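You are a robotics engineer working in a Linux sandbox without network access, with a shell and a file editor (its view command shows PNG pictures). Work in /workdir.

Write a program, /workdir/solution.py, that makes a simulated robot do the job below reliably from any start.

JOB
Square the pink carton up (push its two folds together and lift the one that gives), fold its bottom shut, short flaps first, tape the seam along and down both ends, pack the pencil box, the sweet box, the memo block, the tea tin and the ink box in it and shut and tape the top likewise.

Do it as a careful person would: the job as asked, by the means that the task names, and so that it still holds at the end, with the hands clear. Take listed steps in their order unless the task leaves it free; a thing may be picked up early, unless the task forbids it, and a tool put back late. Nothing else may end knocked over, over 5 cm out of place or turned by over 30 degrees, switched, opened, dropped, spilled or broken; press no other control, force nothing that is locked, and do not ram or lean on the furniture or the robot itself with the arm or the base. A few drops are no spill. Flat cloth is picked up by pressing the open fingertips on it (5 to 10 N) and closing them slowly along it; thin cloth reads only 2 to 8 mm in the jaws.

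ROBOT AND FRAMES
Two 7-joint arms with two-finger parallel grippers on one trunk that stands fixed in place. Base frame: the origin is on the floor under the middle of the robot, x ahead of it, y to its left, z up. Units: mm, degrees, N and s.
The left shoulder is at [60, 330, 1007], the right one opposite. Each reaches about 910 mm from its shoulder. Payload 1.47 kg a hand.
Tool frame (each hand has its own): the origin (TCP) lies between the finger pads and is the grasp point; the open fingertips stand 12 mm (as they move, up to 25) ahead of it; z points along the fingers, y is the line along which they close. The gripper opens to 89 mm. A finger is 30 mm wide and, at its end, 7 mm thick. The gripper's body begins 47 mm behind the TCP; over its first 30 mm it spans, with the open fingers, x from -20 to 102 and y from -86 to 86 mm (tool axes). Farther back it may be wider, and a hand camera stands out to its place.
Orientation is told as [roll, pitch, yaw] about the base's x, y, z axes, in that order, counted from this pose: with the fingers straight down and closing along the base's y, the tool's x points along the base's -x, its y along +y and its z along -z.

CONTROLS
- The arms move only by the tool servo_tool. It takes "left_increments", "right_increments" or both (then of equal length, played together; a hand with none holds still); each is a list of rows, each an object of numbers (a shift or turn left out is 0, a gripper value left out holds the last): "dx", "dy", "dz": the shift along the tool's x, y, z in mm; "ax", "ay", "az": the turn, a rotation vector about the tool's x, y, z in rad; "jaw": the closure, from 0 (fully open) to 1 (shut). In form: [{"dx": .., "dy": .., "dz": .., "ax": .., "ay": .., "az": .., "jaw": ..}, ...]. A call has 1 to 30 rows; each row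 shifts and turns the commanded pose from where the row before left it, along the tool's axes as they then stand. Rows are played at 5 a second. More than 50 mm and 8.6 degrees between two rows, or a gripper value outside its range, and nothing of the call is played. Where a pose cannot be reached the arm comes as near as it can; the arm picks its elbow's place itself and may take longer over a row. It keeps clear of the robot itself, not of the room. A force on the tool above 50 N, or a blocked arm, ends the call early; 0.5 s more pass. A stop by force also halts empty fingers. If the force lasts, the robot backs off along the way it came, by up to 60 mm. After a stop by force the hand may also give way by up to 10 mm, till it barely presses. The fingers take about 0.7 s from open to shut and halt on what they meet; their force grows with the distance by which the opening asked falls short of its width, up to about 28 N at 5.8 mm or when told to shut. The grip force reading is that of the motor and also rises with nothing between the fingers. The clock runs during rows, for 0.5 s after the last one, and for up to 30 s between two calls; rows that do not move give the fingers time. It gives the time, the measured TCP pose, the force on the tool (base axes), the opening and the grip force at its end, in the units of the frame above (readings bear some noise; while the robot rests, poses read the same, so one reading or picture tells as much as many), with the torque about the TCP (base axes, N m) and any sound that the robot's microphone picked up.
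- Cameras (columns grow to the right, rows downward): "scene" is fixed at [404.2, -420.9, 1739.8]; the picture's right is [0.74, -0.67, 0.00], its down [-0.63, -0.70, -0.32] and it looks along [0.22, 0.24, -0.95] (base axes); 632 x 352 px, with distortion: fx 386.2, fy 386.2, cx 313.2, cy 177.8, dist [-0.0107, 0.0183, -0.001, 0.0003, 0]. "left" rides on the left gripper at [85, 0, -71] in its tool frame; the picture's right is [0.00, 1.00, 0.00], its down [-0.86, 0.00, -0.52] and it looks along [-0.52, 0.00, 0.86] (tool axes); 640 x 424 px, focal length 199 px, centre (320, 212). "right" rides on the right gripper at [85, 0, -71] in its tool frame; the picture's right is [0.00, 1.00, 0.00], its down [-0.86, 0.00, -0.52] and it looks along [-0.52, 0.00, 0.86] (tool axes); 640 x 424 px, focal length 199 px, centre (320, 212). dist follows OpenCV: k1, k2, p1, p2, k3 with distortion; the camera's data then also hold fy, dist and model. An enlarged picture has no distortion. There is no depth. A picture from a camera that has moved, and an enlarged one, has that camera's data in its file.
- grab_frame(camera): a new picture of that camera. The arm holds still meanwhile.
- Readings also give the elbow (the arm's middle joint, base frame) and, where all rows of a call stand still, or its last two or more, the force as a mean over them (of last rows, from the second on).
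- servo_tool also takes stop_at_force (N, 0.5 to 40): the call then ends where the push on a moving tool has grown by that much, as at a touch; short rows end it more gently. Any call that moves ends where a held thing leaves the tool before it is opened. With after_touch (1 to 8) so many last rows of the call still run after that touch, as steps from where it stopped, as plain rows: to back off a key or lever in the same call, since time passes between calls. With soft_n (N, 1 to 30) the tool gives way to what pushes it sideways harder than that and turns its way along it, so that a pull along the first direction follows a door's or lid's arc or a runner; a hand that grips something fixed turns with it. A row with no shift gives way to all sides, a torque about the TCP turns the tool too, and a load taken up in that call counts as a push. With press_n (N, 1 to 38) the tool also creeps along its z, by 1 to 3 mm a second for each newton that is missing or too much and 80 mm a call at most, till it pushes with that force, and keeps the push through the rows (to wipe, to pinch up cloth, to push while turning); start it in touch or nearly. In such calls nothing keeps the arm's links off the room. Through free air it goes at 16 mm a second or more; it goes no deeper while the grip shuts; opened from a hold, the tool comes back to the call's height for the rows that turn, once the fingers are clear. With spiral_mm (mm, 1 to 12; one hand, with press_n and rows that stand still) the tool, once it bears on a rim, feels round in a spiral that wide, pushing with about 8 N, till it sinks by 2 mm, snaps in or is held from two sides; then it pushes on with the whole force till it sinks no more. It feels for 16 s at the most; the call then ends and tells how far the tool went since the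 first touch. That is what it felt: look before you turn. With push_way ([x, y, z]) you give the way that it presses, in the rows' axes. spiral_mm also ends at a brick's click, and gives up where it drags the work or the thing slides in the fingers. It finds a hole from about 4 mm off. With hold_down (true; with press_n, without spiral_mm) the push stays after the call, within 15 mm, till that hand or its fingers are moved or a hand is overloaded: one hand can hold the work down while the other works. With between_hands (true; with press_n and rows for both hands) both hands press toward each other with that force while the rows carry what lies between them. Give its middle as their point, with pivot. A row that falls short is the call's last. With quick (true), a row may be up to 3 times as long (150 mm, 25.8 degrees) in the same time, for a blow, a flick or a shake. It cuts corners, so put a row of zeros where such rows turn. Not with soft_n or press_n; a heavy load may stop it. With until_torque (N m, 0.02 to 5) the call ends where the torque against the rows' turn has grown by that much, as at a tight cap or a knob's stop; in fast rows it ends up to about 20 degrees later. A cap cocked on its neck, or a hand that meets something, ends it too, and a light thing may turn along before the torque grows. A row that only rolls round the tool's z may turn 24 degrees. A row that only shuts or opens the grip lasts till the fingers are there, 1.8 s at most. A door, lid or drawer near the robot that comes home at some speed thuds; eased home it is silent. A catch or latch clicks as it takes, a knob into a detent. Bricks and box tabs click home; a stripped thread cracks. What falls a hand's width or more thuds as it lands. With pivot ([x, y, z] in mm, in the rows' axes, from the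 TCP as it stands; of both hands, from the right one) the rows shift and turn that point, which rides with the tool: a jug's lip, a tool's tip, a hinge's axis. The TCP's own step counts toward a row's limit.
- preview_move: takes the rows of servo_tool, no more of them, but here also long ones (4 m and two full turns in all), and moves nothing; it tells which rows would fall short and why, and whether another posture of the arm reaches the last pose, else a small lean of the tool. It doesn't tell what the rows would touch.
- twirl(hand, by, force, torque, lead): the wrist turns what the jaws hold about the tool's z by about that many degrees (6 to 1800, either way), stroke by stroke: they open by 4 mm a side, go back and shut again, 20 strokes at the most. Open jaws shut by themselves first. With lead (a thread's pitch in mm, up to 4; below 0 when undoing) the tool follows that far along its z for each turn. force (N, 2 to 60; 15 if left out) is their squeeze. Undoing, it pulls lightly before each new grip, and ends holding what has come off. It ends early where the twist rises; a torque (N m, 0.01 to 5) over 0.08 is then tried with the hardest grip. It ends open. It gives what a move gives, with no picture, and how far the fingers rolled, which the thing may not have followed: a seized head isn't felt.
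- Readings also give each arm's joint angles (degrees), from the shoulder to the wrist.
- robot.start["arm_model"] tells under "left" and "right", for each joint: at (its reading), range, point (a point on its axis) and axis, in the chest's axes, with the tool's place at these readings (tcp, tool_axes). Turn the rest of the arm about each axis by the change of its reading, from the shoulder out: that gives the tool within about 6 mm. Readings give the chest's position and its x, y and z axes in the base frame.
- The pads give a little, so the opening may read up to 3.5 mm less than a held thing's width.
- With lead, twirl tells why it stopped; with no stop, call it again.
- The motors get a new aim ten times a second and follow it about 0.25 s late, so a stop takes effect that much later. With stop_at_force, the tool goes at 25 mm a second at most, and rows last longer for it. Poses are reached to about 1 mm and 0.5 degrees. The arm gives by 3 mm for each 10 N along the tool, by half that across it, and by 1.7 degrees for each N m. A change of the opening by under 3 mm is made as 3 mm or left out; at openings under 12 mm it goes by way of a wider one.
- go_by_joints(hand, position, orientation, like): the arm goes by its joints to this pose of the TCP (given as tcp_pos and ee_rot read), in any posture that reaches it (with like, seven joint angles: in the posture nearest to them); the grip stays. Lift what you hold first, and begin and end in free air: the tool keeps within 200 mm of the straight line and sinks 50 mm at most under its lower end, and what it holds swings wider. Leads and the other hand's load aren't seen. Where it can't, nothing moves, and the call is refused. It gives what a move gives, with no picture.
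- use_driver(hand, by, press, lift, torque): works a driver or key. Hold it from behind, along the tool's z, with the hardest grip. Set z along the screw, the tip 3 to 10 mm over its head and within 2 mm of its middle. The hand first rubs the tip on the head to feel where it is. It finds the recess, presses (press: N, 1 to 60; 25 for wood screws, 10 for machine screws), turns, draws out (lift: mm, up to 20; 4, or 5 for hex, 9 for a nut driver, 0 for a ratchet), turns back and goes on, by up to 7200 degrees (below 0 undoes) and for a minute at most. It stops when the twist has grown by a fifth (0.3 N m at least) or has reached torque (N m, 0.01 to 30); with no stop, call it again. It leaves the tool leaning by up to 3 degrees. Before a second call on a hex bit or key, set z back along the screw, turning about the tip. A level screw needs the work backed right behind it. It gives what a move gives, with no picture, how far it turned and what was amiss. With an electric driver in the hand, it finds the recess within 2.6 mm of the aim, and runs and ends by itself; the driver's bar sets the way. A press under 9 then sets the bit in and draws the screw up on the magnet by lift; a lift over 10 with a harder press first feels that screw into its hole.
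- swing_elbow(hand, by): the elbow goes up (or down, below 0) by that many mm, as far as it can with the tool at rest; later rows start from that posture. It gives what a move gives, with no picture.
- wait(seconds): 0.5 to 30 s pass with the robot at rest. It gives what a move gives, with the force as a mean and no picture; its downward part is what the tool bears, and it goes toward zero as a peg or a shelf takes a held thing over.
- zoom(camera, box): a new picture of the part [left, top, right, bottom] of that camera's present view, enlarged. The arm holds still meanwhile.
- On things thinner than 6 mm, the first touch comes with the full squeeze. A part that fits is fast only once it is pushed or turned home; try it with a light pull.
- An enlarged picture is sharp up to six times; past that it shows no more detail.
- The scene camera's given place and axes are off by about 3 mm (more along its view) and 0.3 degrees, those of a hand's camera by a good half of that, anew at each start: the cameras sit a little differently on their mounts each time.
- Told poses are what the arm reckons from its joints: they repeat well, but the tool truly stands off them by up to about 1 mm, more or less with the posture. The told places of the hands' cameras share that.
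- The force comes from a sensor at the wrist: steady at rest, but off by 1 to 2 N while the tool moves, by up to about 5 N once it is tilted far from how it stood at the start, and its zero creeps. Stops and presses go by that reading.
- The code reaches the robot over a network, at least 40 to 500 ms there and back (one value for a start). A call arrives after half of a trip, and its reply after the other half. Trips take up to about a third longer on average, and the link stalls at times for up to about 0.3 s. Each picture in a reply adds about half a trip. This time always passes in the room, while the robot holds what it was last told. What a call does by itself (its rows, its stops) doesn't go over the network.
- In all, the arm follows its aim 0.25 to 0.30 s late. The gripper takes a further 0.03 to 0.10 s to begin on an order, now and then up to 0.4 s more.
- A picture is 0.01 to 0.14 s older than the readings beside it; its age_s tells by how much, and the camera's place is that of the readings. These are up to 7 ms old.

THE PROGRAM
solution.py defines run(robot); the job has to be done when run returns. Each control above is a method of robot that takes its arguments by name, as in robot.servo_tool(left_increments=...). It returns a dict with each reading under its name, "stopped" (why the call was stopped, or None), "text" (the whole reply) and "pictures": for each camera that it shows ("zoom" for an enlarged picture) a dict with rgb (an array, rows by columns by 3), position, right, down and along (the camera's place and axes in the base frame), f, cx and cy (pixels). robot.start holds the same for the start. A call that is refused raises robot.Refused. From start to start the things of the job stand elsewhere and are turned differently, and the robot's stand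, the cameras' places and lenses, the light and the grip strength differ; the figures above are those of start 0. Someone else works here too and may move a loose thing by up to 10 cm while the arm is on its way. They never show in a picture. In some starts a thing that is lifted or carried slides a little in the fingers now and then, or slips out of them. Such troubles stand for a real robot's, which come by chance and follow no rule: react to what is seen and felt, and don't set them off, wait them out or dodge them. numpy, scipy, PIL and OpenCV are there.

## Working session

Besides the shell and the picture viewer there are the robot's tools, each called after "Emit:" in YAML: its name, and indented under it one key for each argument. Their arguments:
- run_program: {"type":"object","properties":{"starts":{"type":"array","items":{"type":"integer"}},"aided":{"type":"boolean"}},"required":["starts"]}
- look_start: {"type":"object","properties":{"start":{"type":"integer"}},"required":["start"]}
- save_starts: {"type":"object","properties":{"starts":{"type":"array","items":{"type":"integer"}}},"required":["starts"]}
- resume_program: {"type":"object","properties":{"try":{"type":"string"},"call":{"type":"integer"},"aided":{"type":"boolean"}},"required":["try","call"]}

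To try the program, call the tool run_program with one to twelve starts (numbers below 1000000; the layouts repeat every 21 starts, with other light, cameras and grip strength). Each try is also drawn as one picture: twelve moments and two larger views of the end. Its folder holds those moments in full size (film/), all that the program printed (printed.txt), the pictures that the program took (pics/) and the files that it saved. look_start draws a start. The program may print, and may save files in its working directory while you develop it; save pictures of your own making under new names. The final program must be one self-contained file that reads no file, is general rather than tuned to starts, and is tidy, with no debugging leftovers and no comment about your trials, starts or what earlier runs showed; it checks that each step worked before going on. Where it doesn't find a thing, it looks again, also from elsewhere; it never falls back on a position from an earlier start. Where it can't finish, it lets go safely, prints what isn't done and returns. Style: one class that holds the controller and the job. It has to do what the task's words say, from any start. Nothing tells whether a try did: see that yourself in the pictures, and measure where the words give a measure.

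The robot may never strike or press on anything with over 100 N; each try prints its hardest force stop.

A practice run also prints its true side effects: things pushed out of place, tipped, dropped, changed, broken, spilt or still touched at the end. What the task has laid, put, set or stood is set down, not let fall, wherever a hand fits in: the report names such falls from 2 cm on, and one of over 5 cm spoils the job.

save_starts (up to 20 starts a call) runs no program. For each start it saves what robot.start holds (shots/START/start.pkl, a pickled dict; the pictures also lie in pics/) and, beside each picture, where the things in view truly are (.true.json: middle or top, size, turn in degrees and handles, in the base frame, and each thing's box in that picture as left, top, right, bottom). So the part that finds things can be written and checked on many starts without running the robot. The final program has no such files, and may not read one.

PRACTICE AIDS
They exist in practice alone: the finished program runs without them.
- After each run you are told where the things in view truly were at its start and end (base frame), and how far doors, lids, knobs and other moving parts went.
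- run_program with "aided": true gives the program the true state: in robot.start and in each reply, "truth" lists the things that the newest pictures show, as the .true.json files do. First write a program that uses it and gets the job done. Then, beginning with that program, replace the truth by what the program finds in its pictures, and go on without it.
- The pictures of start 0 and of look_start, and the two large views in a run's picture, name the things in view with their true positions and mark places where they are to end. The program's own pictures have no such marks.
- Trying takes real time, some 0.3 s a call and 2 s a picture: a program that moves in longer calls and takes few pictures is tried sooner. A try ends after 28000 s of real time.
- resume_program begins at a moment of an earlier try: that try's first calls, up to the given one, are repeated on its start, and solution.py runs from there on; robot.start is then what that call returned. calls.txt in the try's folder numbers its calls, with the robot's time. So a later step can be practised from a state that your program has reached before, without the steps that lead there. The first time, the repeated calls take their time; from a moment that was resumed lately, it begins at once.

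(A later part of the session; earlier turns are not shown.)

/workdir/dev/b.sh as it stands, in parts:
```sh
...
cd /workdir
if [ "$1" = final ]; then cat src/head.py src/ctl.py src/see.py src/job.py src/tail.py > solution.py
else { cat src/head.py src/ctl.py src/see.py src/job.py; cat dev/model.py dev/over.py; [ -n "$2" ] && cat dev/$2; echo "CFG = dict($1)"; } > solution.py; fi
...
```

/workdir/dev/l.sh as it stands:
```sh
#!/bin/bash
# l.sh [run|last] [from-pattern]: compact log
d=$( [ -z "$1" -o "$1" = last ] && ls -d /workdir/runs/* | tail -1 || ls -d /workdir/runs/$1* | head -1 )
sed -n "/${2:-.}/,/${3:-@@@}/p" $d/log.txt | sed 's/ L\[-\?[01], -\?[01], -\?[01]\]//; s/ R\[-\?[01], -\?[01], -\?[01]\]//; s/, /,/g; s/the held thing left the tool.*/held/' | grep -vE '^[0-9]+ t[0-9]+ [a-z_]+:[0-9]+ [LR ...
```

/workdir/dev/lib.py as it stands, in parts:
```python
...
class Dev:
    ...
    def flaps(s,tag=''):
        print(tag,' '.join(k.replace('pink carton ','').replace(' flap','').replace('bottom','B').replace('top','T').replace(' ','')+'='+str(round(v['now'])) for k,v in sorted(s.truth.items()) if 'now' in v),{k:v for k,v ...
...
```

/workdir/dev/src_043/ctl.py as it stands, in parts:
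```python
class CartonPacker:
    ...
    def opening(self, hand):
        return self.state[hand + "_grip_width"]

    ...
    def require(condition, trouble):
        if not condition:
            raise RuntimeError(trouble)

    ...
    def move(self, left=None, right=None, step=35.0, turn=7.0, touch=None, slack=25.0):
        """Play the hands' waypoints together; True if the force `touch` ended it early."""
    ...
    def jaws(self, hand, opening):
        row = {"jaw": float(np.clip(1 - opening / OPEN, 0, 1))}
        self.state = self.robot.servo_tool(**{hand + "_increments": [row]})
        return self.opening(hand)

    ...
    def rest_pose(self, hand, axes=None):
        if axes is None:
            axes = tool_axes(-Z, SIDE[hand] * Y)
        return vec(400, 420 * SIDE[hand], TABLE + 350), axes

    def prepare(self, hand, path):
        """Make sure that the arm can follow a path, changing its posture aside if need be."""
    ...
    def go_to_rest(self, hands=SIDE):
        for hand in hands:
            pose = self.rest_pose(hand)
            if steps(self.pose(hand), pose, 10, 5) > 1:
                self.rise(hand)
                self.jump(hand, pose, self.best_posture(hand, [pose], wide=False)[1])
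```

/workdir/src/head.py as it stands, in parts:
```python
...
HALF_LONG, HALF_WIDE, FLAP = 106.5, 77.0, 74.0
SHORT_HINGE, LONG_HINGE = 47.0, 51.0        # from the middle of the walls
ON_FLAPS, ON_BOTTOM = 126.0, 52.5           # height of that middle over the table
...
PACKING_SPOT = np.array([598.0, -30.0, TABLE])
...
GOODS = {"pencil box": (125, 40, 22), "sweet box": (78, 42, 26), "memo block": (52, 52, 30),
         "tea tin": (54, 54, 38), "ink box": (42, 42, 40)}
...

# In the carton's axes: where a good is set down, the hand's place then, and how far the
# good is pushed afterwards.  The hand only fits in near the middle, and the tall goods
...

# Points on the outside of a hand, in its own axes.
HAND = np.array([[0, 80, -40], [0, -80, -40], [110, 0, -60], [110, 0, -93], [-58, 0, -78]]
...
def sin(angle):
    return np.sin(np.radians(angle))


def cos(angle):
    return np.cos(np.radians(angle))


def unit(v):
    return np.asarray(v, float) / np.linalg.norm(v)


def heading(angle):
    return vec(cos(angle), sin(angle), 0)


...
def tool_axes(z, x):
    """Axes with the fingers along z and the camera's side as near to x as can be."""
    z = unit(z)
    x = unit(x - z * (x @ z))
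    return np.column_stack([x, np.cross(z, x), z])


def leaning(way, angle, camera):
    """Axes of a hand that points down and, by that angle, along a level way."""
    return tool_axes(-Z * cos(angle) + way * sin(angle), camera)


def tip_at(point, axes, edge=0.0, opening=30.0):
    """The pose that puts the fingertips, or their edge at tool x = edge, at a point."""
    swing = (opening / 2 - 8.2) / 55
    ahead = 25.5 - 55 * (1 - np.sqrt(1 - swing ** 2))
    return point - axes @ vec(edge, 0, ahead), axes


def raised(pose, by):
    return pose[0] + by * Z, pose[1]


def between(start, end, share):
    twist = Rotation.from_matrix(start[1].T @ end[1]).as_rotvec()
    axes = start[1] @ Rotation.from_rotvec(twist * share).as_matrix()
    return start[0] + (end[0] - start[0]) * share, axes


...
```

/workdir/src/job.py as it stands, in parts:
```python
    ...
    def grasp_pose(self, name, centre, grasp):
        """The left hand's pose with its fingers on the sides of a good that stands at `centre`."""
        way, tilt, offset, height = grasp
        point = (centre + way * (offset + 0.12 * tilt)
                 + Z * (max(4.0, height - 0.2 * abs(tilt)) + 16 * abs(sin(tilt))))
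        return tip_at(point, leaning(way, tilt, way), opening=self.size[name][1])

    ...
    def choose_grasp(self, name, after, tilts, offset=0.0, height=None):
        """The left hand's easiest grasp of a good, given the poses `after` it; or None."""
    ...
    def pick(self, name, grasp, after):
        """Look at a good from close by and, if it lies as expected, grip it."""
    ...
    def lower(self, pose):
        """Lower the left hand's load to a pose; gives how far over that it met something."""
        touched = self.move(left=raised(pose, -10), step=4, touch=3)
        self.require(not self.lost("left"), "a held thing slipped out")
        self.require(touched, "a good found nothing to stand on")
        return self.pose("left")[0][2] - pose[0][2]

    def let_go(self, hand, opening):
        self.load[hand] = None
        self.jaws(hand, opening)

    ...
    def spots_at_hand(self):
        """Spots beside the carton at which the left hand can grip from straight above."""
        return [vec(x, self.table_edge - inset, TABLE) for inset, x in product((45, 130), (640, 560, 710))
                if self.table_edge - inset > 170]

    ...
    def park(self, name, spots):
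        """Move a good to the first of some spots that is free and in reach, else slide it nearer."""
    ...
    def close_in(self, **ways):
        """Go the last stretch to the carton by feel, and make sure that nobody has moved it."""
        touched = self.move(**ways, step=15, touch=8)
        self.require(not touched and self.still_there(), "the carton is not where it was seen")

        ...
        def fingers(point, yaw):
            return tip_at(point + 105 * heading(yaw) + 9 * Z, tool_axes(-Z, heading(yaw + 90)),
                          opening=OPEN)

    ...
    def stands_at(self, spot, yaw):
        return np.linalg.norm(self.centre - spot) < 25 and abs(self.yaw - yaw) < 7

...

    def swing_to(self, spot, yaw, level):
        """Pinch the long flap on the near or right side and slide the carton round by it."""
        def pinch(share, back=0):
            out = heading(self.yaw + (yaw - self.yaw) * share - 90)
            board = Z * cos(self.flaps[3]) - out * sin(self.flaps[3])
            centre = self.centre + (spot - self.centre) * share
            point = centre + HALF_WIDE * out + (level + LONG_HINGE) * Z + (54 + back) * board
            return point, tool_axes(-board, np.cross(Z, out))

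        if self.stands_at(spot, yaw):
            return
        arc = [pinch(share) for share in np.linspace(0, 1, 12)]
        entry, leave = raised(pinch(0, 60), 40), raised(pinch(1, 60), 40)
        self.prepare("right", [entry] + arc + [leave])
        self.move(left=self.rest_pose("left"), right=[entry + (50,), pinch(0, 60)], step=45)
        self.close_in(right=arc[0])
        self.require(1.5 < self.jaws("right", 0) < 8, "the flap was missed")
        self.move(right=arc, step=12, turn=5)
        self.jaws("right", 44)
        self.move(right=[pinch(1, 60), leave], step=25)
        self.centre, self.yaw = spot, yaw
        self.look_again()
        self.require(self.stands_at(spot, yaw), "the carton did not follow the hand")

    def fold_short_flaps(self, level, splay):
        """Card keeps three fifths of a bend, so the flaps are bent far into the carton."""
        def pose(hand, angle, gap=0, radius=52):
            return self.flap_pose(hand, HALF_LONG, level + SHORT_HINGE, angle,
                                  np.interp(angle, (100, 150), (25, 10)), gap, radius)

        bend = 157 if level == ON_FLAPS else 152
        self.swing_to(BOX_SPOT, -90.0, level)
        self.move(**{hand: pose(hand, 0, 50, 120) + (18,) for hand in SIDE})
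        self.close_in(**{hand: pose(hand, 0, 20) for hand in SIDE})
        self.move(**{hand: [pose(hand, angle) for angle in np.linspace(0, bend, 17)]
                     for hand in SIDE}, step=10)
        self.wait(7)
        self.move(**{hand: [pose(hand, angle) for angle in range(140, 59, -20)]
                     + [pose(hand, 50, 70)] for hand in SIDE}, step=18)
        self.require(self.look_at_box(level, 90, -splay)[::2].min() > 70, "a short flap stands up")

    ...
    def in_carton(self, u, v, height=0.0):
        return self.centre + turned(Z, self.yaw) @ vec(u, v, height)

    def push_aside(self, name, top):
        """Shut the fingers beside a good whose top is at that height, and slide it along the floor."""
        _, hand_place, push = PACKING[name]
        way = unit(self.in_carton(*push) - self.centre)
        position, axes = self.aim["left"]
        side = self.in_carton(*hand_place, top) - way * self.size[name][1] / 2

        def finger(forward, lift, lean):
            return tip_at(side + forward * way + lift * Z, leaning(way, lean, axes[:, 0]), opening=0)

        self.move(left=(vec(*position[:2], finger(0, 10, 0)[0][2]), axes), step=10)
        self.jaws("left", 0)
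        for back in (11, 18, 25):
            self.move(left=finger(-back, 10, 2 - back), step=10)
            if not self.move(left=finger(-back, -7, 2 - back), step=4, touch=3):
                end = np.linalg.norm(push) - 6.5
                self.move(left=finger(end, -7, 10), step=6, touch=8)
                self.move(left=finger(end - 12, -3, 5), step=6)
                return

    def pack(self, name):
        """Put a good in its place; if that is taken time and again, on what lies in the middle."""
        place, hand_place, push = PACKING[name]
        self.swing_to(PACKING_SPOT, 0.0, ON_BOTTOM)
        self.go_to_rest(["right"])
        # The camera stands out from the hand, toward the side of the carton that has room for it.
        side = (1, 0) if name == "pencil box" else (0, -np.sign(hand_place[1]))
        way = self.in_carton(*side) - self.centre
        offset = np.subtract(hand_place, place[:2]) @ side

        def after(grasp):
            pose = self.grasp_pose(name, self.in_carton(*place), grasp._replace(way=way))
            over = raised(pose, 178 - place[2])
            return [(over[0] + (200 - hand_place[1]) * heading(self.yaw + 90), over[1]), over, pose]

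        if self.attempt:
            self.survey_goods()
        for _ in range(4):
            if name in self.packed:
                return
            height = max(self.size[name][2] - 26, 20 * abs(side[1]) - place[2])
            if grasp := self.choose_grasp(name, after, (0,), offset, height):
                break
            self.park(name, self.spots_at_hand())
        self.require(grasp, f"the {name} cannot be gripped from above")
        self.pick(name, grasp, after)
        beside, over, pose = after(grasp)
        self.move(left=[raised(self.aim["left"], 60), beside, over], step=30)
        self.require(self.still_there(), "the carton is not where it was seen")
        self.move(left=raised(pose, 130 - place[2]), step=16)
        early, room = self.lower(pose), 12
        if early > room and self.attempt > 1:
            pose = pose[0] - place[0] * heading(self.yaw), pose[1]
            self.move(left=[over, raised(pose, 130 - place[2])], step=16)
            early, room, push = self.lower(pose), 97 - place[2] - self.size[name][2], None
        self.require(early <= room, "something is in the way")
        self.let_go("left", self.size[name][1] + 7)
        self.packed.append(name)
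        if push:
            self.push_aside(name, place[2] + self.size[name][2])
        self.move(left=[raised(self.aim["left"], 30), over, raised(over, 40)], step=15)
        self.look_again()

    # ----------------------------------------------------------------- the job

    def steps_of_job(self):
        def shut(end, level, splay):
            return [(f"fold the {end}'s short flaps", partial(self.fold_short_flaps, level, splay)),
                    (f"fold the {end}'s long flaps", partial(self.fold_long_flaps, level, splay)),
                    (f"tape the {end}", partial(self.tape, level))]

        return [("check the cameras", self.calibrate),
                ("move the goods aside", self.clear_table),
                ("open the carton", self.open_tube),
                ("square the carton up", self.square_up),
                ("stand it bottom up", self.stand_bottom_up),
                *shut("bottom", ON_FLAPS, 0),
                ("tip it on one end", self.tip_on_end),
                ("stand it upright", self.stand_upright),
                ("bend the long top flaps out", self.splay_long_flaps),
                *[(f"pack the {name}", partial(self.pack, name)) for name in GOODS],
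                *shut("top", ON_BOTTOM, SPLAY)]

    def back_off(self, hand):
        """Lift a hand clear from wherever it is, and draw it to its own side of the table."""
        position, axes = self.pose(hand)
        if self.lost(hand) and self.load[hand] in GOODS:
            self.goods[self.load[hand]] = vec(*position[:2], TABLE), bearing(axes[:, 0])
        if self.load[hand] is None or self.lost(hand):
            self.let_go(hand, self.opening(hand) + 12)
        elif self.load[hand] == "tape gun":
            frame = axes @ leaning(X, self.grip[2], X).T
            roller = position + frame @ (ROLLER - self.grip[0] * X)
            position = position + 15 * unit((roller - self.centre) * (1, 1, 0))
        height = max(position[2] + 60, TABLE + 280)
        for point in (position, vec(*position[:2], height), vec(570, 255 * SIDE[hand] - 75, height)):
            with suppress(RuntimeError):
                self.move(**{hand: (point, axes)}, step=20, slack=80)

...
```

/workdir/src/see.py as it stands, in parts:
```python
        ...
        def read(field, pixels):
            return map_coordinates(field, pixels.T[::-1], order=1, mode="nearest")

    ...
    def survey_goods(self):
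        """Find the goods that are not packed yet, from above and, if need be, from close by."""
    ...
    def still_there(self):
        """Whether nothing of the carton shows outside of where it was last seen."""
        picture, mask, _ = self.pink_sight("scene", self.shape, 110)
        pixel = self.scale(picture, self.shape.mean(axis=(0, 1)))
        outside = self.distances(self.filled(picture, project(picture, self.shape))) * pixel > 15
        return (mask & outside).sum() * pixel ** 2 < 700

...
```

View /workdir/m.png

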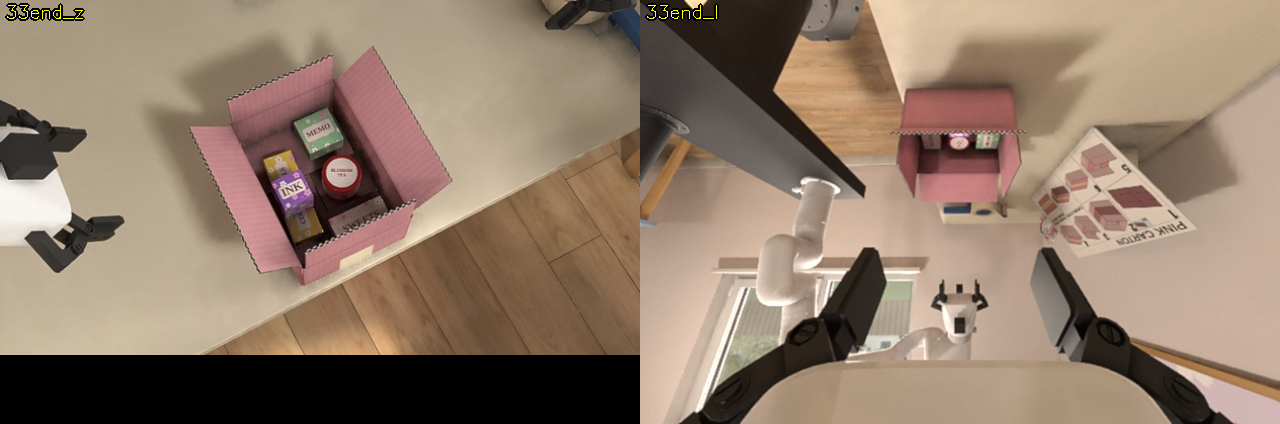

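```bash
cd /workdir && python3 - <<'E'
p='src/job.py'; s=open(p).read()

old=s[s.index("    def swing_to("):s.index("    def fold_short_flaps(")]
new='''    def pinch_pose(self, level, centre, yaw):
        """The right fingers on both faces of the long flap on the near or right side."""
        out = heading(yaw - 90)
        board = Z * cos(self.flaps[3]) - out * sin(self.flaps[3])
        point = centre + HALF_WIDE * out + (level + LONG_HINGE) * Z + 54 * board
        return point, tool_axes(-board, np.cross(Z, out))

    def take_flap(self, level, after=()):
        pose = self.pinch_pose(level, self.centre, self.yaw)
        entry = raised(drawn_back(pose, 60), 40)
        self.prepare("right", [entry, pose, *after])
        self.move(right=[entry + (50,), drawn_back(pose, 60)], step=45)
        self.close_in(right=pose)
        self.require(1.5 < self.jaws("right", 0) < 8, "the flap was missed")

    def leave_flap(self):
        self.jaws("right", 44)
        clear = drawn_back(self.aim["right"], 60)
        self.move(right=[clear, raised(clear, 40)], step=25)

    def swing_to(self, spot, yaw, level):
        """Slide the carton round by a long flap, unless it stands right already."""
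        if self.stands_at(spot, yaw):
            return
        arc = [self.pinch_pose(level, self.centre + (spot - self.centre) * share,
                               self.yaw + (yaw - self.yaw) * share) for share in np.linspace(0, 1, 12)]
        self.move(left=self.rest_pose("left"), step=45)
        self.take_flap(level, arc + [raised(drawn_back(arc[-1], 60), 40)])
        self.move(right=arc, step=12, turn=5)
        self.leave_flap()
        self.centre, self.yaw = spot, yaw
        self.look_again()
        self.require(self.stands_at(spot, yaw), "the carton did not follow the hand")

'''
s=s.replace(old,new)

old=s[s.index("    def push_aside("):s.index("    # ----------------------------------------------------------------- the job")]
new='''    def pack(self, name):
        """Put a good in its place; if that is taken time and again, on what lies in the middle."""
        place, hand_place, side, _ = PACKING[name]
        self.swing_to(PACKING_SPOT, 0.0, ON_BOTTOM)
        self.go_to_rest(["right"])
        way = self.in_carton(*side) - self.centre
        offset = np.subtract(hand_place, place[:2]) @ side

        def after(grasp):
            pose = self.grasp_pose(name, self.in_carton(*place), grasp._replace(way=way))
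            over = raised(pose, 178 - place[2])
            return [(over[0] + (200 - hand_place[1]) * heading(self.yaw + 90), over[1]), over, pose]

        if self.attempt:
            self.survey_goods()
        for _ in range(4):
            if name in self.packed:
                return
            height = max(self.size[name][2] - 26, 20 * abs(side[1]) - place[2])
            if grasp := self.choose_grasp(name, after, (0,), offset, height):
                break
            self.park(name, self.spots_at_hand())
        self.require(grasp, f"the {name} cannot be gripped from above")
        self.pick(name, grasp, after)
        beside, over, pose = after(grasp)
        self.move(left=[raised(self.aim["left"], 60), beside, over], step=30)
        self.require(self.still_there(), "the carton is not where it was seen")
        self.move(left=raised(pose, 130 - place[2]), step=16)
        early, room = self.lower(pose), 12
        if early > room and self.attempt > 1:
            pose = pose[0] - place[0] * heading(self.yaw), pose[1]
            self.move(left=[raised(self.aim["left"], 60), raised(pose, 130 - place[2])], step=16)
            early, room = self.lower(pose), 97 - place[2] - self.size[name][2]
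        self.require(early <= room, "something is in the way")
        self.let_go("left", self.size[name][1] + 7)
        self.packed.append(name)
        self.move(left=[raised(self.aim["left"], 80), over, raised(over, 40)], step=15)

    def push_aside(self, name):
        """Slide a packed good along the carton's floor with the shut fingers."""
        place, hand_place, side, push = PACKING[name]
        _, width, height = self.size[name]
        way, camera = (unit(self.in_carton(*step) - self.centre) for step in (push, side))
        face = self.in_carton(*hand_place, place[2] + height - 7) - way * width / 2
        end = np.linalg.norm(push) - 6.5

        def finger(forward, lift, lean):
            return tip_at(face + forward * way + lift * Z, leaning(way, lean, camera), opening=0)

        # The carton would slide along as long as it is light.
        light = len(self.packed) == 1
        if light:
            self.take_flap(ON_BOTTOM)
        over = finger(0, 185, 0)
        self.prepare("left", [over, finger(-11, 0, -9), finger(end, 0, 10)])
        self.move(left=over + (0,))
        self.require(self.still_there(), "the carton is not where it was seen")
        for back in (11, 18, 25):
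            self.move(left=finger(-back, 90, 2 - back), step=15)
            if not self.move(left=finger(-back, 0, 2 - back), step=4, touch=3):
                self.move(left=finger(end, 0, 10), step=6, touch=8)
                self.move(left=drawn_back(self.aim["left"], 25), step=6)
                break
        self.move(left=[raised(self.aim["left"], 70), over], step=15)
        if light:
            self.leave_flap()
        self.look_again()

'''
s=s.replace(old,new)
s=s.replace('''        return [("check the cameras", self.calibrate),''','''        def stow(name):
            steps = [(f"pack the {name}", partial(self.pack, name)),
                     (f"push the {name} aside", partial(self.push_aside, name))]
            return steps if PACKING[name][3] else steps[:1]

        return [("check the cameras", self.calibrate),''')
s=s.replace('''                *[(f"pack the {name}", partial(self.pack, name)) for name in GOODS],''','''                *[step for name in GOODS for step in stow(name)],''')
s=s.replace('''            self.let_go(hand, self.opening(hand) + 12)
''','''            self.let_go(hand, self.opening(hand) + 12)
            position = drawn_back((position, axes), 40)[0]
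''')
open(p,'w').write(s)

p='src/head.py'; s=open(p).read()
old=s[s.index("# In the carton's axes: where a good is set down"):s.index("# Points on the outside of a hand")]
new='''# In the carton's axes: where a good is set down, the hand's place then, the side that has
# room for its camera, and how far the good is pushed afterwards.  The hand only fits in
# near the middle, and the tall goods have to stay clear of the arcs of the short flaps.
PACKING = {
    "pencil box": ((-8, 0, 7.5), (-14, 0), (1, 0), (0, 48)),
    "sweet box": ((-25, -30, 7.5), (-25, -36), (0, 1), (-45, 0)),
    "memo block": ((24, -38, 7.5), (24, -36), (0, 1), (48, 0)),
    "tea tin": ((-1, -37, 3.5), (-1, -36), (0, 1), None),
    "ink box": ((0, 44, 29.5), (0, 38), (0, -1), None),
}

'''
s=s.replace(old,new)
s=s.replace('''def between(start, end, share):''','''def drawn_back(pose, by):
    return pose[0] - by * pose[1][:, 2], pose[1]


def between(start, end, share):''')
open(p,'w').write(s)
E
dev/b.sh ''
```

```text
(no output)
```

Emit:
run_program:
  starts: [0,12,13,16,20]
  aided: true

```text
start 0: the program ran to its end; ended at 1364 s after 638 calls; force stops 0; side effects: none; picture: runs/045_start0/film.png
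truly, at the start (base frame, mm): pink carton middle [647.0, -247.0, 742.0], turned -104.0 degrees; pencil box middle [791.0, -51.0, 751.0], turned -111.0 degrees; pink carton inside top [604.0, -235.0, 818.0], turned -104.0 degrees; sweet box middle [639.0, 101.0, 753.0], turned 53.0 degrees; memo block middle [803.0, 141.0, 755.0], turned -12.0 degrees; tea tin middle [575.0, -3.0, 759.0], turned 157.0 degrees; ink box middle [678.0, -31.0, 760.0], turned 94.0 degrees; pink carton front bottom flap middle [561.0, -224.0, 742.0], turned to 0.0 degrees (shut 90.0, open 0.0); pink carton left bottom flap middle [573.0, -196.0, 748.0], turned to 0.0 degrees (shut 90.0, open 0.0); pink carton back bottom flap middle [524.0, -370.0, 751.0], turned to 0.0 degrees (shut 90.0, open 0.0); pink carton right bottom flap middle [520.0, -400.0, 744.0], turned to -0.0 degrees (shut 90.0, open 0.0); pink carton left wall middle [655.0, -217.0, 748.0], turned to 2.0 degrees (shut 90.0, open 0.0); pink carton back wall middle [610.0, -392.0, 751.0], turned to 178.0 degrees (shut 90.0, open 0.0); pink carton left top flap middle [737.0, -239.0, 748.0], turned to 0.0 degrees (shut 90.0, open 0.0); pink carton front top flap middle [733.0, -269.0, 742.0], turned to 0.0 degrees (shut 90.0, open 0.0); pink carton back top flap middle [696.0, -414.0, 751.0], turned to 0.0 degrees (shut 90.0, open 0.0)
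truly, at the end (base frame, mm): pink carton middle [598.0, -106.0, 792.0], turned -180.0 degrees; pencil box middle [592.0, 21.0, 758.0], turned 0.0 degrees; pink carton inside top [597.0, -29.0, 748.0], turned -180.0 degrees; sweet box middle [569.0, -57.0, 760.0], turned 91.0 degrees; memo block middle [618.0, -67.0, 772.0], turned 0.0 degrees; tea tin middle [716.0, 223.0, 759.0], turned 139.0 degrees; ink box middle [562.0, 223.0, 760.0], turned 90.0 degrees; pink carton back top flap middle [599.0, 74.0, 871.0], turned to -42.5 degrees (shut 90.0, open 0.0); pink carton front top flap middle [598.0, -129.0, 873.0], turned to -38.0 degrees (shut 90.0, open 0.0); pink carton left top flap middle [705.0, -28.0, 877.0], turned to 0.0 degrees (shut 90.0, open 0.0); pink carton right top flap middle [492.0, -30.0, 877.0], turned to 0.0 degrees (shut 90.0, open 0.0); pink carton back wall middle [600.0, 48.0, 792.0], turned to 88.9 degrees (shut 90.0, open 0.0); pink carton left wall middle [705.0, -28.0, 792.0], turned to 91.1 degrees (shut 90.0, open 0.0); pink carton right wall middle [492.0, -29.0, 792.0], turned to 91.1 degrees (shut 90.0, open 0.0); pink carton back bottom flap middle [600.0, 10.0, 742.0], turned to 90.1 degrees (shut 90.0, open 0.0); pink carton front bottom flap middle [597.0, -67.0, 742.0], turned to 90.1 degrees (shut 90.0, open 0.0)
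truly, parts that move: pink carton front bottom flap turns from 90 (shut) to 0 (open) degrees: 0 at the start, 0 to 90.4 on the way, 90.1 at the end; pink carton left bottom flap turns from 90 (shut) to 0 (open) degrees: 0 at the start, 0 to 156.9 on the way, 89.8 at the end; pink carton back bottom flap turns from 90 (shut) to 0 (open) degrees: 0 at the start, 0 to 90.4 on the way, 90.1 at the end; pink carton right bottom flap turns from 90 (shut) to 0 (open) degrees: -0 at the start, -0 to 150.9 on the way, 89.8 at the end; pink carton left wall turns from 90 (shut) to 0 (open) degrees: 2 at the start, 2 to 135 on the way, 91.1 at the end; pink carton back wall turns from 90 (shut) to 0 (open) degrees: 178 at the start, 45 to 178 on the way, 88.9 at the end; pink carton left top flap turns from 90 (shut) to 0 (open) degrees: 0 at the start, 0 to 0 on the way, 0 at the end; pink carton front top flap turns from 90 (shut) to 0 (open) degrees: 0 at the start, -75.1 to 1.2 on the way, -38 at the end
Attempt 1 to move the goods aside failed: the fingers met something
Attempt 2 to move the goods aside failed: a held thing slipped out
Attempt 1 to tape the bottom failed: a held thing slipped out
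Attempt 1 to pack the memo block failed: the left hand cannot reach its aim
Attempt 1 to push the memo block aside failed: the left hand cannot reach its aim
Attempt 2 to push the memo block aside failed: the left hand cannot reach its aim
Attempt 3 to push the memo block aside failed: the left hand cannot reach its aim
Attempt 4 to push the memo block aside failed: the left hand cannot reach its aim
Attempt 5 to push the memo block aside failed: the left hand cannot reach its aim
Attempt 6 to push the memo block aside failed: the left hand cannot reach its aim
Attempt 7 to push the memo block aside failed: the left hand cannot reach its aim
Not done: push the memo block aside; pack the tea tin; pack the ink box; fold the top's short flaps; fold the top's long flaps; tape the top

start 12: the program ran to its end; ended at 1458 s after 721 calls; force stops 0; side effects: none; picture: runs/045_start12/film.png
truly, at the start (base frame, mm): pink carton middle [631.0, -117.0, 742.0], turned -85.0 degrees; pencil box middle [862.0, -8.0, 751.0], turned 156.0 degrees; pink carton inside top [587.0, -120.0, 818.0], turned -85.0 degrees; sweet box middle [764.0, 194.0, 753.0], turned 32.0 degrees; memo block middle [673.0, 91.0, 755.0], turned -102.0 degrees; tea tin middle [565.0, 73.0, 759.0], turned 63.0 degrees; ink box middle [530.0, 203.0, 760.0], turned -95.0 degrees; pink carton back bottom flap middle [556.0, -274.0, 751.0], turned to 0.0 degrees (shut 90.0, open 0.0); pink carton front bottom flap middle [543.0, -124.0, 742.0], turned to 0.0 degrees (shut 90.0, open 0.0); pink carton back wall middle [644.0, -266.0, 751.0], turned to 178.0 degrees (shut 90.0, open 0.0); pink carton left bottom flap middle [544.0, -94.0, 748.0], turned to 0.0 degrees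 (shut 90.0, open 0.0); pink carton left wall middle [629.0, -87.0, 748.0], turned to 2.0 degrees (shut 90.0, open 0.0); pink carton back top flap middle [733.0, -258.0, 751.0], turned to 0.0 degrees (shut 90.0, open 0.0); pink carton front top flap middle [720.0, -109.0, 742.0], turned to 0.0 degrees (shut 90.0, open 0.0); pink carton left top flap middle [713.0, -79.0, 748.0], turned to 0.0 degrees (shut 90.0, open 0.0); blue tape gun middle [677.0, -471.0, 769.0], turned 23.0 degrees
truly, at the end (base frame, mm): pink carton middle [593.0, -124.0, 792.0], turned 163.0 degrees; pink carton back top flap middle [630.0, -15.0, 843.0], turned to 90.3 degrees (shut 90.0, open 0.0); pink carton front top flap middle [604.0, -88.0, 843.0], turned to 90.3 degrees (shut 90.0, open 0.0); pink carton right top flap middle [551.0, -32.0, 839.0], turned to 90.0 degrees (shut 90.0, open 0.0); pink carton back wall middle [641.0, 22.0, 792.0], turned to 88.8 degrees (shut 90.0, open 0.0); pink carton left top flap middle [683.0, -70.0, 839.0], turned to 90.0 degrees (shut 90.0, open 0.0); pink carton right wall middle [515.0, -20.0, 792.0], turned to 91.2 degrees (shut 90.0, open 0.0); blue tape gun middle [674.0, -471.0, 769.0], turned 22.0 degrees; pink carton left wall middle [719.0, -82.0, 792.0], turned to 91.2 degrees (shut 90.0, open 0.0)
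truly, parts that move: pink carton back bottom flap turns from 90 (shut) to 0 (open) degrees: 0 at the start, 0 to 90.4 on the way, 90 at the end; pink carton front bottom flap turns from 90 (shut) to 0 (open) degrees: 0 at the start, 0 to 90.4 on the way, 90 at the end; pink carton back wall turns from 90 (shut) to 0 (open) degrees: 178 at the start, 45 to 178 on the way, 88.8 at the end; pink carton left bottom flap turns from 90 (shut) to 0 (open) degrees: 0 at the start, 0 to 155.5 on the way, 89.8 at the end; pink carton left wall turns from 90 (shut) to 0 (open) degrees: 2 at the start, 2 to 135 on the way, 91.2 at the end; pink carton back top flap turns from 90 (shut) to 0 (open) degrees: 0 at the start, -71.6 to 90.3 on the way, 90.3 at the end; pink carton front top flap turns from 90 (shut) to 0 (open) degrees: 0 at the start, -74.6 to 90.3 on the way, 90.3 at the end; pink carton left top flap turns from 90 (shut) to 0 (open) degrees: 0 at the start, 0 to 143.4 on the way, 90 at the end
Attempt 1 to move the goods aside failed: the fingers met something
Attempt 1 to fold the top's short flaps failed: the left hand cannot reach its aim
Attempt 1 to tape the top failed: the tape gun is caught

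start 13: the program ran to its end; ended at 1325 s after 651 calls; force stops 0; side effects: none; picture: runs/045_start13/film.png
truly, at the start (base frame, mm): pink carton middle [614.0, -99.0, 742.0], turned -92.0 degrees; pencil box middle [816.0, 11.0, 751.0], turned 86.0 degrees; pink carton inside top [570.0, -98.0, 818.0], turned -92.0 degrees; sweet box middle [600.0, 65.0, 753.0], turned 147.0 degrees; memo block middle [704.0, 58.0, 755.0], turned -66.0 degrees; tea tin middle [613.0, 305.0, 759.0], turned -143.0 degrees; ink box middle [559.0, 164.0, 760.0], turned -171.0 degrees; pink carton back bottom flap middle [521.0, -246.0, 751.0], turned to 0.0 degrees (shut 90.0, open 0.0); pink carton front bottom flap middle [526.0, -96.0, 742.0], turned to 0.0 degrees (shut 90.0, open 0.0); pink carton left bottom flap middle [531.0, -67.0, 748.0], turned to 0.0 degrees (shut 90.0, open 0.0); pink carton back wall middle [610.0, -249.0, 751.0], turned to 178.0 degrees (shut 90.0, open 0.0); pink carton left wall middle [615.0, -69.0, 748.0], turned to 2.0 degrees (shut 90.0, open 0.0); pink carton back top flap middle [698.0, -252.0, 751.0], turned to 0.0 degrees (shut 90.0, open 0.0); pink carton front top flap middle [703.0, -102.0, 742.0], turned to 0.0 degrees (shut 90.0, open 0.0); pink carton left top flap middle [700.0, -72.0, 748.0], turned to 0.0 degrees (shut 90.0, open 0.0)
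truly, at the end (base frame, mm): pink carton middle [572.0, -112.0, 792.0], turned 162.0 degrees; pink carton back top flap middle [608.0, -2.0, 843.0], turned to 90.3 degrees (shut 90.0, open 0.0); pink carton front top flap middle [584.0, -76.0, 843.0], turned to 90.3 degrees (shut 90.0, open 0.0); pink carton right top flap middle [530.0, -18.0, 839.0], turned to 90.0 degrees (shut 90.0, open 0.0); pink carton back wall middle [619.0, 34.0, 792.0], turned to 90.2 degrees (shut 90.0, open 0.0); pink carton left top flap middle [661.0, -60.0, 839.0], turned to 90.0 degrees (shut 90.0, open 0.0); pink carton right wall middle [494.0, -6.0, 792.0], turned to 89.8 degrees (shut 90.0, open 0.0); pink carton left wall middle [697.0, -72.0, 792.0], turned to 89.8 degrees (shut 90.0, open 0.0); blue tape gun middle [664.0, -465.0, 769.0], turned 5.0 degrees
truly, parts that move: pink carton back bottom flap turns from 90 (shut) to 0 (open) degrees: 0 at the start, 0 to 90.3 on the way, 90 at the end; pink carton front bottom flap turns from 90 (shut) to 0 (open) degrees: 0 at the start, 0 to 90.3 on the way, 90 at the end; pink carton left bottom flap turns from 90 (shut) to 0 (open) degrees: 0 at the start, 0 to 150.6 on the way, 89.7 at the end; pink carton back wall turns from 90 (shut) to 0 (open) degrees: 178 at the start, 45 to 178 on the way, 90.2 at the end; pink carton left wall turns from 90 (shut) to 0 (open) degrees: 2 at the start, 2 to 135 on the way, 89.8 at the end; pink carton back top flap turns from 90 (shut) to 0 (open) degrees: 0 at the start, -73.9 to 90.3 on the way, 90.3 at the end; pink carton front top flap turns from 90 (shut) to 0 (open) degrees: 0 at the start, -72.1 to 90.3 on the way, 90.3 at the end; pink carton left top flap turns from 90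 (shut) to 0 (open) degrees: 0 at the start, 0 to 143.5 on the way, 90 at the end
Attempt 1 to move the goods aside failed: the ink box was missed
Attempt 1 to tape the top failed: the tape gun has slid

start 16: the program ran to its end; ended at 1422 s after 600 calls; force stops 0; side effects: none; picture: runs/045_start16/film.png
truly, at the start (base frame, mm): pencil box middle [525.0, 28.0, 751.0], turned -69.0 degrees; pink carton inside top [611.0, -209.0, 818.0], turned -98.0 degrees; sweet box middle [615.0, 192.0, 753.0], turned -103.0 degrees; memo block middle [864.0, 60.0, 755.0], turned -154.0 degrees; tea tin middle [844.0, 156.0, 759.0], turned -157.0 degrees; ink box middle [762.0, 31.0, 760.0], turned -179.0 degrees; pink carton back bottom flap middle [547.0, -352.0, 751.0], turned to 0.0 degrees (shut 90.0, open 0.0); pink carton left bottom flap middle [575.0, -174.0, 748.0], turned to 0.0 degrees (shut 90.0, open 0.0); pink carton front bottom flap middle [567.0, -203.0, 742.0], turned to 0.0 degrees (shut 90.0, open 0.0); pink carton right bottom flap middle [547.0, -382.0, 744.0], turned to -0.0 degrees (shut 90.0, open 0.0); pink carton left wall middle [659.0, -185.0, 748.0], turned to 2.0 degrees (shut 90.0, open 0.0); pink carton back wall middle [635.0, -364.0, 751.0], turned to 178.0 degrees (shut 90.0, open 0.0)
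truly, at the end (base frame, mm): pink carton middle [597.0, -125.0, 792.0], turned 165.0 degrees; pink carton back top flap middle [632.0, -14.0, 843.0], turned to 90.3 degrees (shut 90.0, open 0.0); pink carton front top flap middle [608.0, -88.0, 843.0], turned to 90.3 degrees (shut 90.0, open 0.0); pink carton right top flap middle [553.0, -34.0, 839.0], turned to 90.0 degrees (shut 90.0, open 0.0); pink carton back wall middle [642.0, 22.0, 792.0], turned to 88.5 degrees (shut 90.0, open 0.0); pink carton left top flap middle [686.0, -68.0, 839.0], turned to 90.0 degrees (shut 90.0, open 0.0); pink carton right wall middle [517.0, -22.0, 792.0], turned to 91.5 degrees (shut 90.0, open 0.0); pink carton left wall middle [723.0, -80.0, 792.0], turned to 91.5 degrees (shut 90.0, open 0.0)
truly, parts that move: pink carton back bottom flap turns from 90 (shut) to 0 (open) degrees: 0 at the start, 0 to 90.4 on the way, 90 at the end; pink carton left bottom flap turns from 90 (shut) to 0 (open) degrees: 0 at the start, 0 to 162.7 on the way, 89.7 at the end; pink carton front bottom flap turns from 90 (shut) to 0 (open) degrees: 0 at the start, 0 to 90.4 on the way, 90 at the end; pink carton right bottom flap turns from 90 (shut) to 0 (open) degrees: -0 at the start, -0 to 146.1 on the way, 89.7 at the end; pink carton left wall turns from 90 (shut) to 0 (open) degrees: 2 at the start, 2 to 135 on the way, 91.5 at the end; pink carton back wall turns from 90 (shut) to 0 (open) degrees: 178 at the start, 45 to 178 on the way, 88.5 at the end; pink carton back top flap turns from 90 (shut) to 0 (open) degrees: 0 at the start, -75.3 to 90.3 on the way, 90.3 at the end; pink carton left top flap turns from 90 (shut) to 0 (open) degrees: 0 at the start, 0 to 143.4 on the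 way, 90 at the end
Attempt 1 to fold the top's short flaps failed: the left hand cannot reach its aim
Attempt 1 to tape the top failed: the right hand cannot reach its aim

start 20: the program ran to its end; ended at 889 s after 510 calls; force stops 0; side effects: none; picture: runs/045_start20/film.png
truly, at the start (base frame, mm): pink carton middle [636.0, -166.0, 742.0], turned -67.0 degrees; pencil box middle [844.0, 98.0, 751.0], turned 56.0 degrees; pink carton inside top [595.0, -183.0, 818.0], turned -67.0 degrees; sweet box middle [694.0, 215.0, 753.0], turned 14.0 degrees; memo block middle [562.0, 175.0, 755.0], turned -114.0 degrees; tea tin middle [625.0, 80.0, 759.0], turned 139.0 degrees; ink box middle [845.0, 203.0, 760.0], turned 76.0 degrees; pink carton front bottom flap middle [554.0, -201.0, 742.0], turned to 0.0 degrees (shut 90.0, open 0.0); pink carton back bottom flap middle [613.0, -338.0, 751.0], turned to 0.0 degrees (shut 90.0, open 0.0); pink carton left bottom flap middle [546.0, -171.0, 748.0], turned to 0.0 degrees (shut 90.0, open 0.0); pink carton back wall middle [695.0, -304.0, 751.0], turned to 178.0 degrees (shut 90.0, open 0.0); pink carton left wall middle [624.0, -138.0, 748.0], turned to 2.0 degrees (shut 90.0, open 0.0); pink carton left top flap middle [702.0, -105.0, 748.0], turned to 0.0 degrees (shut 90.0, open 0.0); pink carton front top flap middle [718.0, -131.0, 742.0], turned to 0.0 degrees (shut 90.0, open 0.0); pink carton back top flap middle [777.0, -269.0, 751.0], turned to 0.0 degrees (shut 90.0, open 0.0); blue tape gun middle [674.0, -552.0, 769.0], turned -13.0 degrees
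truly, at the end (base frame, mm): pink carton middle [600.0, -107.0, 792.0], turned -180.0 degrees; pencil box middle [729.0, 406.0, 751.0], turned 0.0 degrees; pink carton inside top [599.0, -30.0, 748.0], turned -180.0 degrees; sweet box middle [549.0, 406.0, 753.0], turned 0.0 degrees; memo block middle [627.0, 406.0, 755.0], turned 180.0 degrees; tea tin middle [715.0, 321.0, 759.0], turned 130.0 degrees; ink box middle [561.0, 321.0, 760.0], turned 90.0 degrees; pink carton back top flap middle [599.0, 46.0, 881.0], turned to 0.7 degrees (shut 90.0, open 0.0); pink carton front top flap middle [600.0, -107.0, 881.0], turned to 0.4 degrees (shut 90.0, open 0.0); pink carton right top flap middle [492.0, -30.0, 877.0], turned to 0.0 degrees (shut 90.0, open 0.0); pink carton left top flap middle [706.0, -30.0, 877.0], turned to 0.0 degrees (shut 90.0, open 0.0); pink carton back wall middle [599.0, 47.0, 792.0], turned to 90.1 degrees (shut 90.0, open 0.0); pink carton right wall middle [492.0, -30.0, 792.0], turned to 89.9 degrees (shut 90.0, open 0.0); pink carton left wall middle [706.0, -30.0, 792.0], turned to 89.9 degrees (shut 90.0, open 0.0); pink carton back bottom flap middle [599.0, 9.0, 742.0], turned to 90.3 degrees (shut 90.0, open 0.0); pink carton front bottom flap middle [599.0, -69.0, 742.0], turned to 90.3 degrees (shut 90.0, open 0.0)
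truly, parts that move: pink carton front bottom flap turns from 90 (shut) to 0 (open) degrees: 0 at the start, 0 to 90.4 on the way, 90.3 at the end; pink carton back bottom flap turns from 90 (shut) to 0 (open) degrees: 0 at the start, 0 to 90.4 on the way, 90.3 at the end; pink carton left bottom flap turns from 90 (shut) to 0 (open) degrees: 0 at the start, 0 to 156.4 on the way, 91 at the end; pink carton back wall turns from 90 (shut) to 0 (open) degrees: 178 at the start, 45 to 178 on the way, 90.1 at the end; pink carton left wall turns from 90 (shut) to 0 (open) degrees: 2 at the start, 2 to 135 on the way, 89.9 at the end; pink carton left top flap turns from 90 (shut) to 0 (open) degrees: 0 at the start, 0 to 0 on the way, 0 at the end; pink carton front top flap turns from 90 (shut) to 0 (open) degrees: 0 at the start, 0 to 0.9 on the way, 0.4 at the end; pink carton back top flap turns from 90 (shut) to 0 (open) degrees: 0 at the start, 0 to 1.1 on the way, 0.7 at the end
Attempt 1 to move the goods aside failed: the sweet box lies otherwise than thought
Attempt 2 to move the goods aside failed: the sweet box is not seen
Attempt 3 to move the goods aside failed: the sweet box lies otherwise than thought
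Attempt 1 to fold the bottom's long flaps failed: the carton is not seen as it should be
Attempt 1 to stand it upright failed: the carton is not seen as it should be
Attempt 2 to stand it upright failed: the carton is not seen as it should be
Attempt 3 to stand it upright failed: the carton is not seen as it should be
Attempt 4 to stand it upright failed: the carton is not seen as it should be
Attempt 5 to stand it upright failed: the carton is not seen as it should be
Attempt 6 to stand it upright failed: the carton is not seen as it should be
Attempt 7 to stand it upright failed: the carton is not seen as it should be
Not done: stand it upright; bend the long top flaps out; pack the pencil box; push the pencil box aside; pack the sweet box; push the sweet box aside; pack the memo block; push the memo block aside; pack the tea tin; pack the ink box; fold the top's short flaps; fold the top's long flaps; tape the top
```

```bash
cd /workdir && W=210 dev/l.sh 045_start0 'STAGE 11' 'Attempt 2 to push' | grep -v "look_at_box"; grep -n "push_aside" runs/045_start0/joints.txt | sed -n 1,24p | cut -c1-170
```

```text
== STAGE 11 pack the pencil box after call 390 centre [598,-32] yaw -2
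  > v086_sight_good_l pen[729,308]180 e[-2,1]-0 
401 t904 lower:1040 L w39/88 STOP row 4 (left hand): 
== STAGE 12 push the pencil box aside after call 403 centre [598,-32] yaw -2
411 t929 push_aside:1641 L w0/4 STOP row 23 (left hand): 
    in: pen[-7,50,18]0
== STAGE 13 pack the sweet box after call 422 centre [600,-33] yaw -2
  > v093_sight_good_l swe[549,308]180 e[-2,1]-0 
433 t984 lower:1040 L w41/89 STOP row 3 (left hand): 
== STAGE 14 push the sweet box aside after call 435 centre [600,-33] yaw -2
440 t1001 push_aside:1642 L L[2,0,3] w0/89
    in: pen[-7,50,18]1 swe[-29,-27,20]-89tilt10
== STAGE 15 pack the memo block after call 446 centre [561,-32] yaw -4
    in: pen[-7,51,18]1 swe[-29,-28,20]-88tilt10
  > v103_sight_good_l mem[626,306]180!side e[-2,0]-1 tilt90 
469 t1067 lower:1040 L w30/89 STOP row 3 (left hand): 
471 t1072 pack:1618 L w37/89 | left OOR: row 14 (row 14: the arm is stretched; short by 5.0 mm and 0.0 degrees)
  at pack:1618 move:341 play:379
  > 105fail front[598,-106,792] yaw-180 tilt90 in[597,-29,748] tube91 B[l90 r90 f90 b90] T[l0 r0 f-38 b-43] 
  !! Attempt 1 to pack the memo block failed: the left hand cannot reach its aim
477 t1076 back_off:1690 L w49/89 | left OOR: row 1 (row 1: the arm is stretched; short by 8.0 mm and 0.0 degrees)
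478 t1077 back_off:1690 L w49/89 | left OOR: row 1 (row 1: the arm is stretched; short by 16.0 mm and 0.0 degrees)
    in: pen[-7,51,18]0 swe[-29,-27,20]-89tilt10 mem[19,-37,32]0tilt81
  > v109_survey_goods_s edge 352.0 tea[715,222]0 e[-1,-1]0 ink[560,222]0 e[-2,-1]0
== STAGE 16 push the memo block aside after call 492 centre [599,-30] yaw -0
496 t1118 push_aside:1641 L w0/89 STOP row 23 (left hand): 
497 t1120 push_aside:1640 L w0/89 | left OOR: row 4 (row 4: the arm is stretched; short by 5.0 mm and 0.0 degrees)
  at push_aside:1640 move:341 play:379
  > 111fail front[598,-106,792] yaw-180 tilt90 in[597,-29,748] tube91 B[l90 r90 f90 b90] T[l0 r0 f-38 b-43] 
  !! Attempt 1 to push the memo block aside failed: the left hand cannot reach its aim
503 t1124 back_off:1690 L w12/89 | left OOR: row 1 (row 1: the arm is stretched; short by 16.0 mm and 0.0 degrees)
504 t1125 back_off:1690 L w12/89 | left OOR: row 1 (row 1: the arm is stretched; short by 10.0 mm and 0.0 degrees)
    in: pen[-6,51,18]0 swe[-29,-27,20]-89tilt10 mem[19,-37,32]0tilt81
519 t1158 push_aside:1641 L w0/89 STOP row 23 (left hand): 
520 t1159 push_aside:1640 L w0/89 | left OOR: row 4 (row 4: the arm is stretched; short by 8.0 mm and 1.0 degrees)
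  at push_aside:1640 move:341 play:379
  > 116fail front[598,-106,792] yaw-180 tilt90 in[597,-29,748] tube91 B[l90 r90 f90 b90] T[l0 r0 f-38 b-43] 
  !! Attempt 2 to push the memo block aside failed: the left hand cannot reach its aim
305:408 push_aside:1637 [11, 45, 46, 62, -31, 84, 49] [17, 21, -10, 109, 52, 56, -24] [583, -52, 971] [595, -142, 886]
306:410 push_aside:1640 [1, 47, 49, 81, -30, 61, 49] [17, 21, -10, 109, 52, 56, -24] [583, -59, 877] [595, -142, 886]
307:411 push_aside:1641 [2, 54, 44, 84, -35, 52, 51] [17, 21, -10, 109, 52, 56, -24] [583, -60, 787] [595, -142, 886]
308:412 push_aside:1640 [-4, 47, 52, 86, -27, 54, 46] [17, 21, -10, 109, 52, 56, -24] [582, -63, 877] [595, -142, 886]
309:413 push_aside:1641 [-2, 54, 46, 88, -32, 44, 48] [17, 21, -10, 109, 52, 56, -24] [584, -62, 785] [595, -142, 886]
310:414 push_aside:1642 [12, 53, 36, 76, -40, 69, 54] [17, 21, -10, 109, 52, 56, -24] [585, -14, 787] [595, -142, 886]
311:415 push_aside:1643 [13, 52, 37, 74, -39, 72, 54] [17, 21, -10, 109, 52, 56, -24] [585, -19, 810] [595, -142, 886]
312:416 push_aside:1645 [13, 44, 42, 62, -28, 83, 47] [17, 21, -10, 109, 52, 56, -24] [584, -52, 972] [595, -142, 886]
327:436 push_aside:1637 [22, 48, 31, 49, -22, 88, 133] [-3, -25, -10, 120, -4, 84, 79] [595, -68, 976] [400, -420, 1090]
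328:438 push_aside:1640 [18, 43, 30, 76, -30, 61, 141] [-3, -25, -10, 120, -4, 84, 79] [602, -70, 881] [400, -420, 1090]
329:439 push_aside:1641 [20, 50, 26, 80, -32, 50, 144] [-3, -25, -10, 120, -4, 84, 79] [602, -69, 790] [400, -420, 1090]
330:440 push_aside:1642 [18, 56, 31, 67, -20, 71, 135] [-3, -25, -10, 120, -4, 84, 79] [561, -68, 792] [400, -420, 1090]
331:441 push_aside:1643 [18, 56, 33, 64, -21, 75, 135] [-3, -25, -10, 120, -4, 84, 79] [565, -68, 815] [400, -420, 1090]
332:442 push_aside:1645 [23, 48, 30, 50, -22, 87, 133] [-3, -25, -9, 120, -4, 84, 79] [595, -70, 976] [400, -420, 1090]
366:493 push_aside:1637 [31, 54, 15, 31, -12, 96, 129] [-5, -24, -7, 120, -3, 84, 78] [608, -65, 1001] [400, -420, 1090]
367:495 push_aside:1640 [29, 60, 16, 35, -9, 93, 128] [-5, -24, -7, 120, -3, 84, 78] [601, -65, 906] [400, -420, 1090]
368:496 push_aside:1641 [27, 60, 16, 50, -8, 79, 128] [-5, -24, -7, 120, -3, 84, 78] [601, -64, 820] [400, -420, 1090]
369:497 push_aside:1640 [29, 66, 16, 30, -6, 96, 127] [-5, -24, -7, 120, -3, 84, 78] [597, -64, 872] [400, -420, 1090]
381:516 push_aside:1637 [36, 54, -1, 30, 1, 96, 126] [-4, 14, -8, 83, 39, 92, 77] [608, -67, 1003] [597, -279, 1110]
382:518 push_aside:1640 [34, 59, 1, 36, 4, 92, 124] [-4, 14, -8, 83, 39, 92, 77] [601, -67, 908] [597, -279, 1110]
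383:519 push_aside:1641 [34, 58, 0, 51, 5, 78, 123] [-4, 14, -8, 83, 39, 92, 77] [601, -67, 820] [597, -279, 1110]
384:520 push_aside:1640 [33, 66, 1, 30, 6, 95, 124] [-4, 14, -8, 83, 39, 92, 77] [596, -64, 869] [597, -279, 1110]
396:539 push_aside:1637 [37, 53, -3, 32, 2, 95, 125] [-3, 14, -9, 83, 39, 92, 76] [606, -66, 1002] [598, -280, 1110]
397:541 push_aside:1640 [34, 58, -1, 37, 6, 92, 124] [-3, 14, -9, 83, 39, 92, 76] [599, -66, 907] [598, -279, 1110]
```

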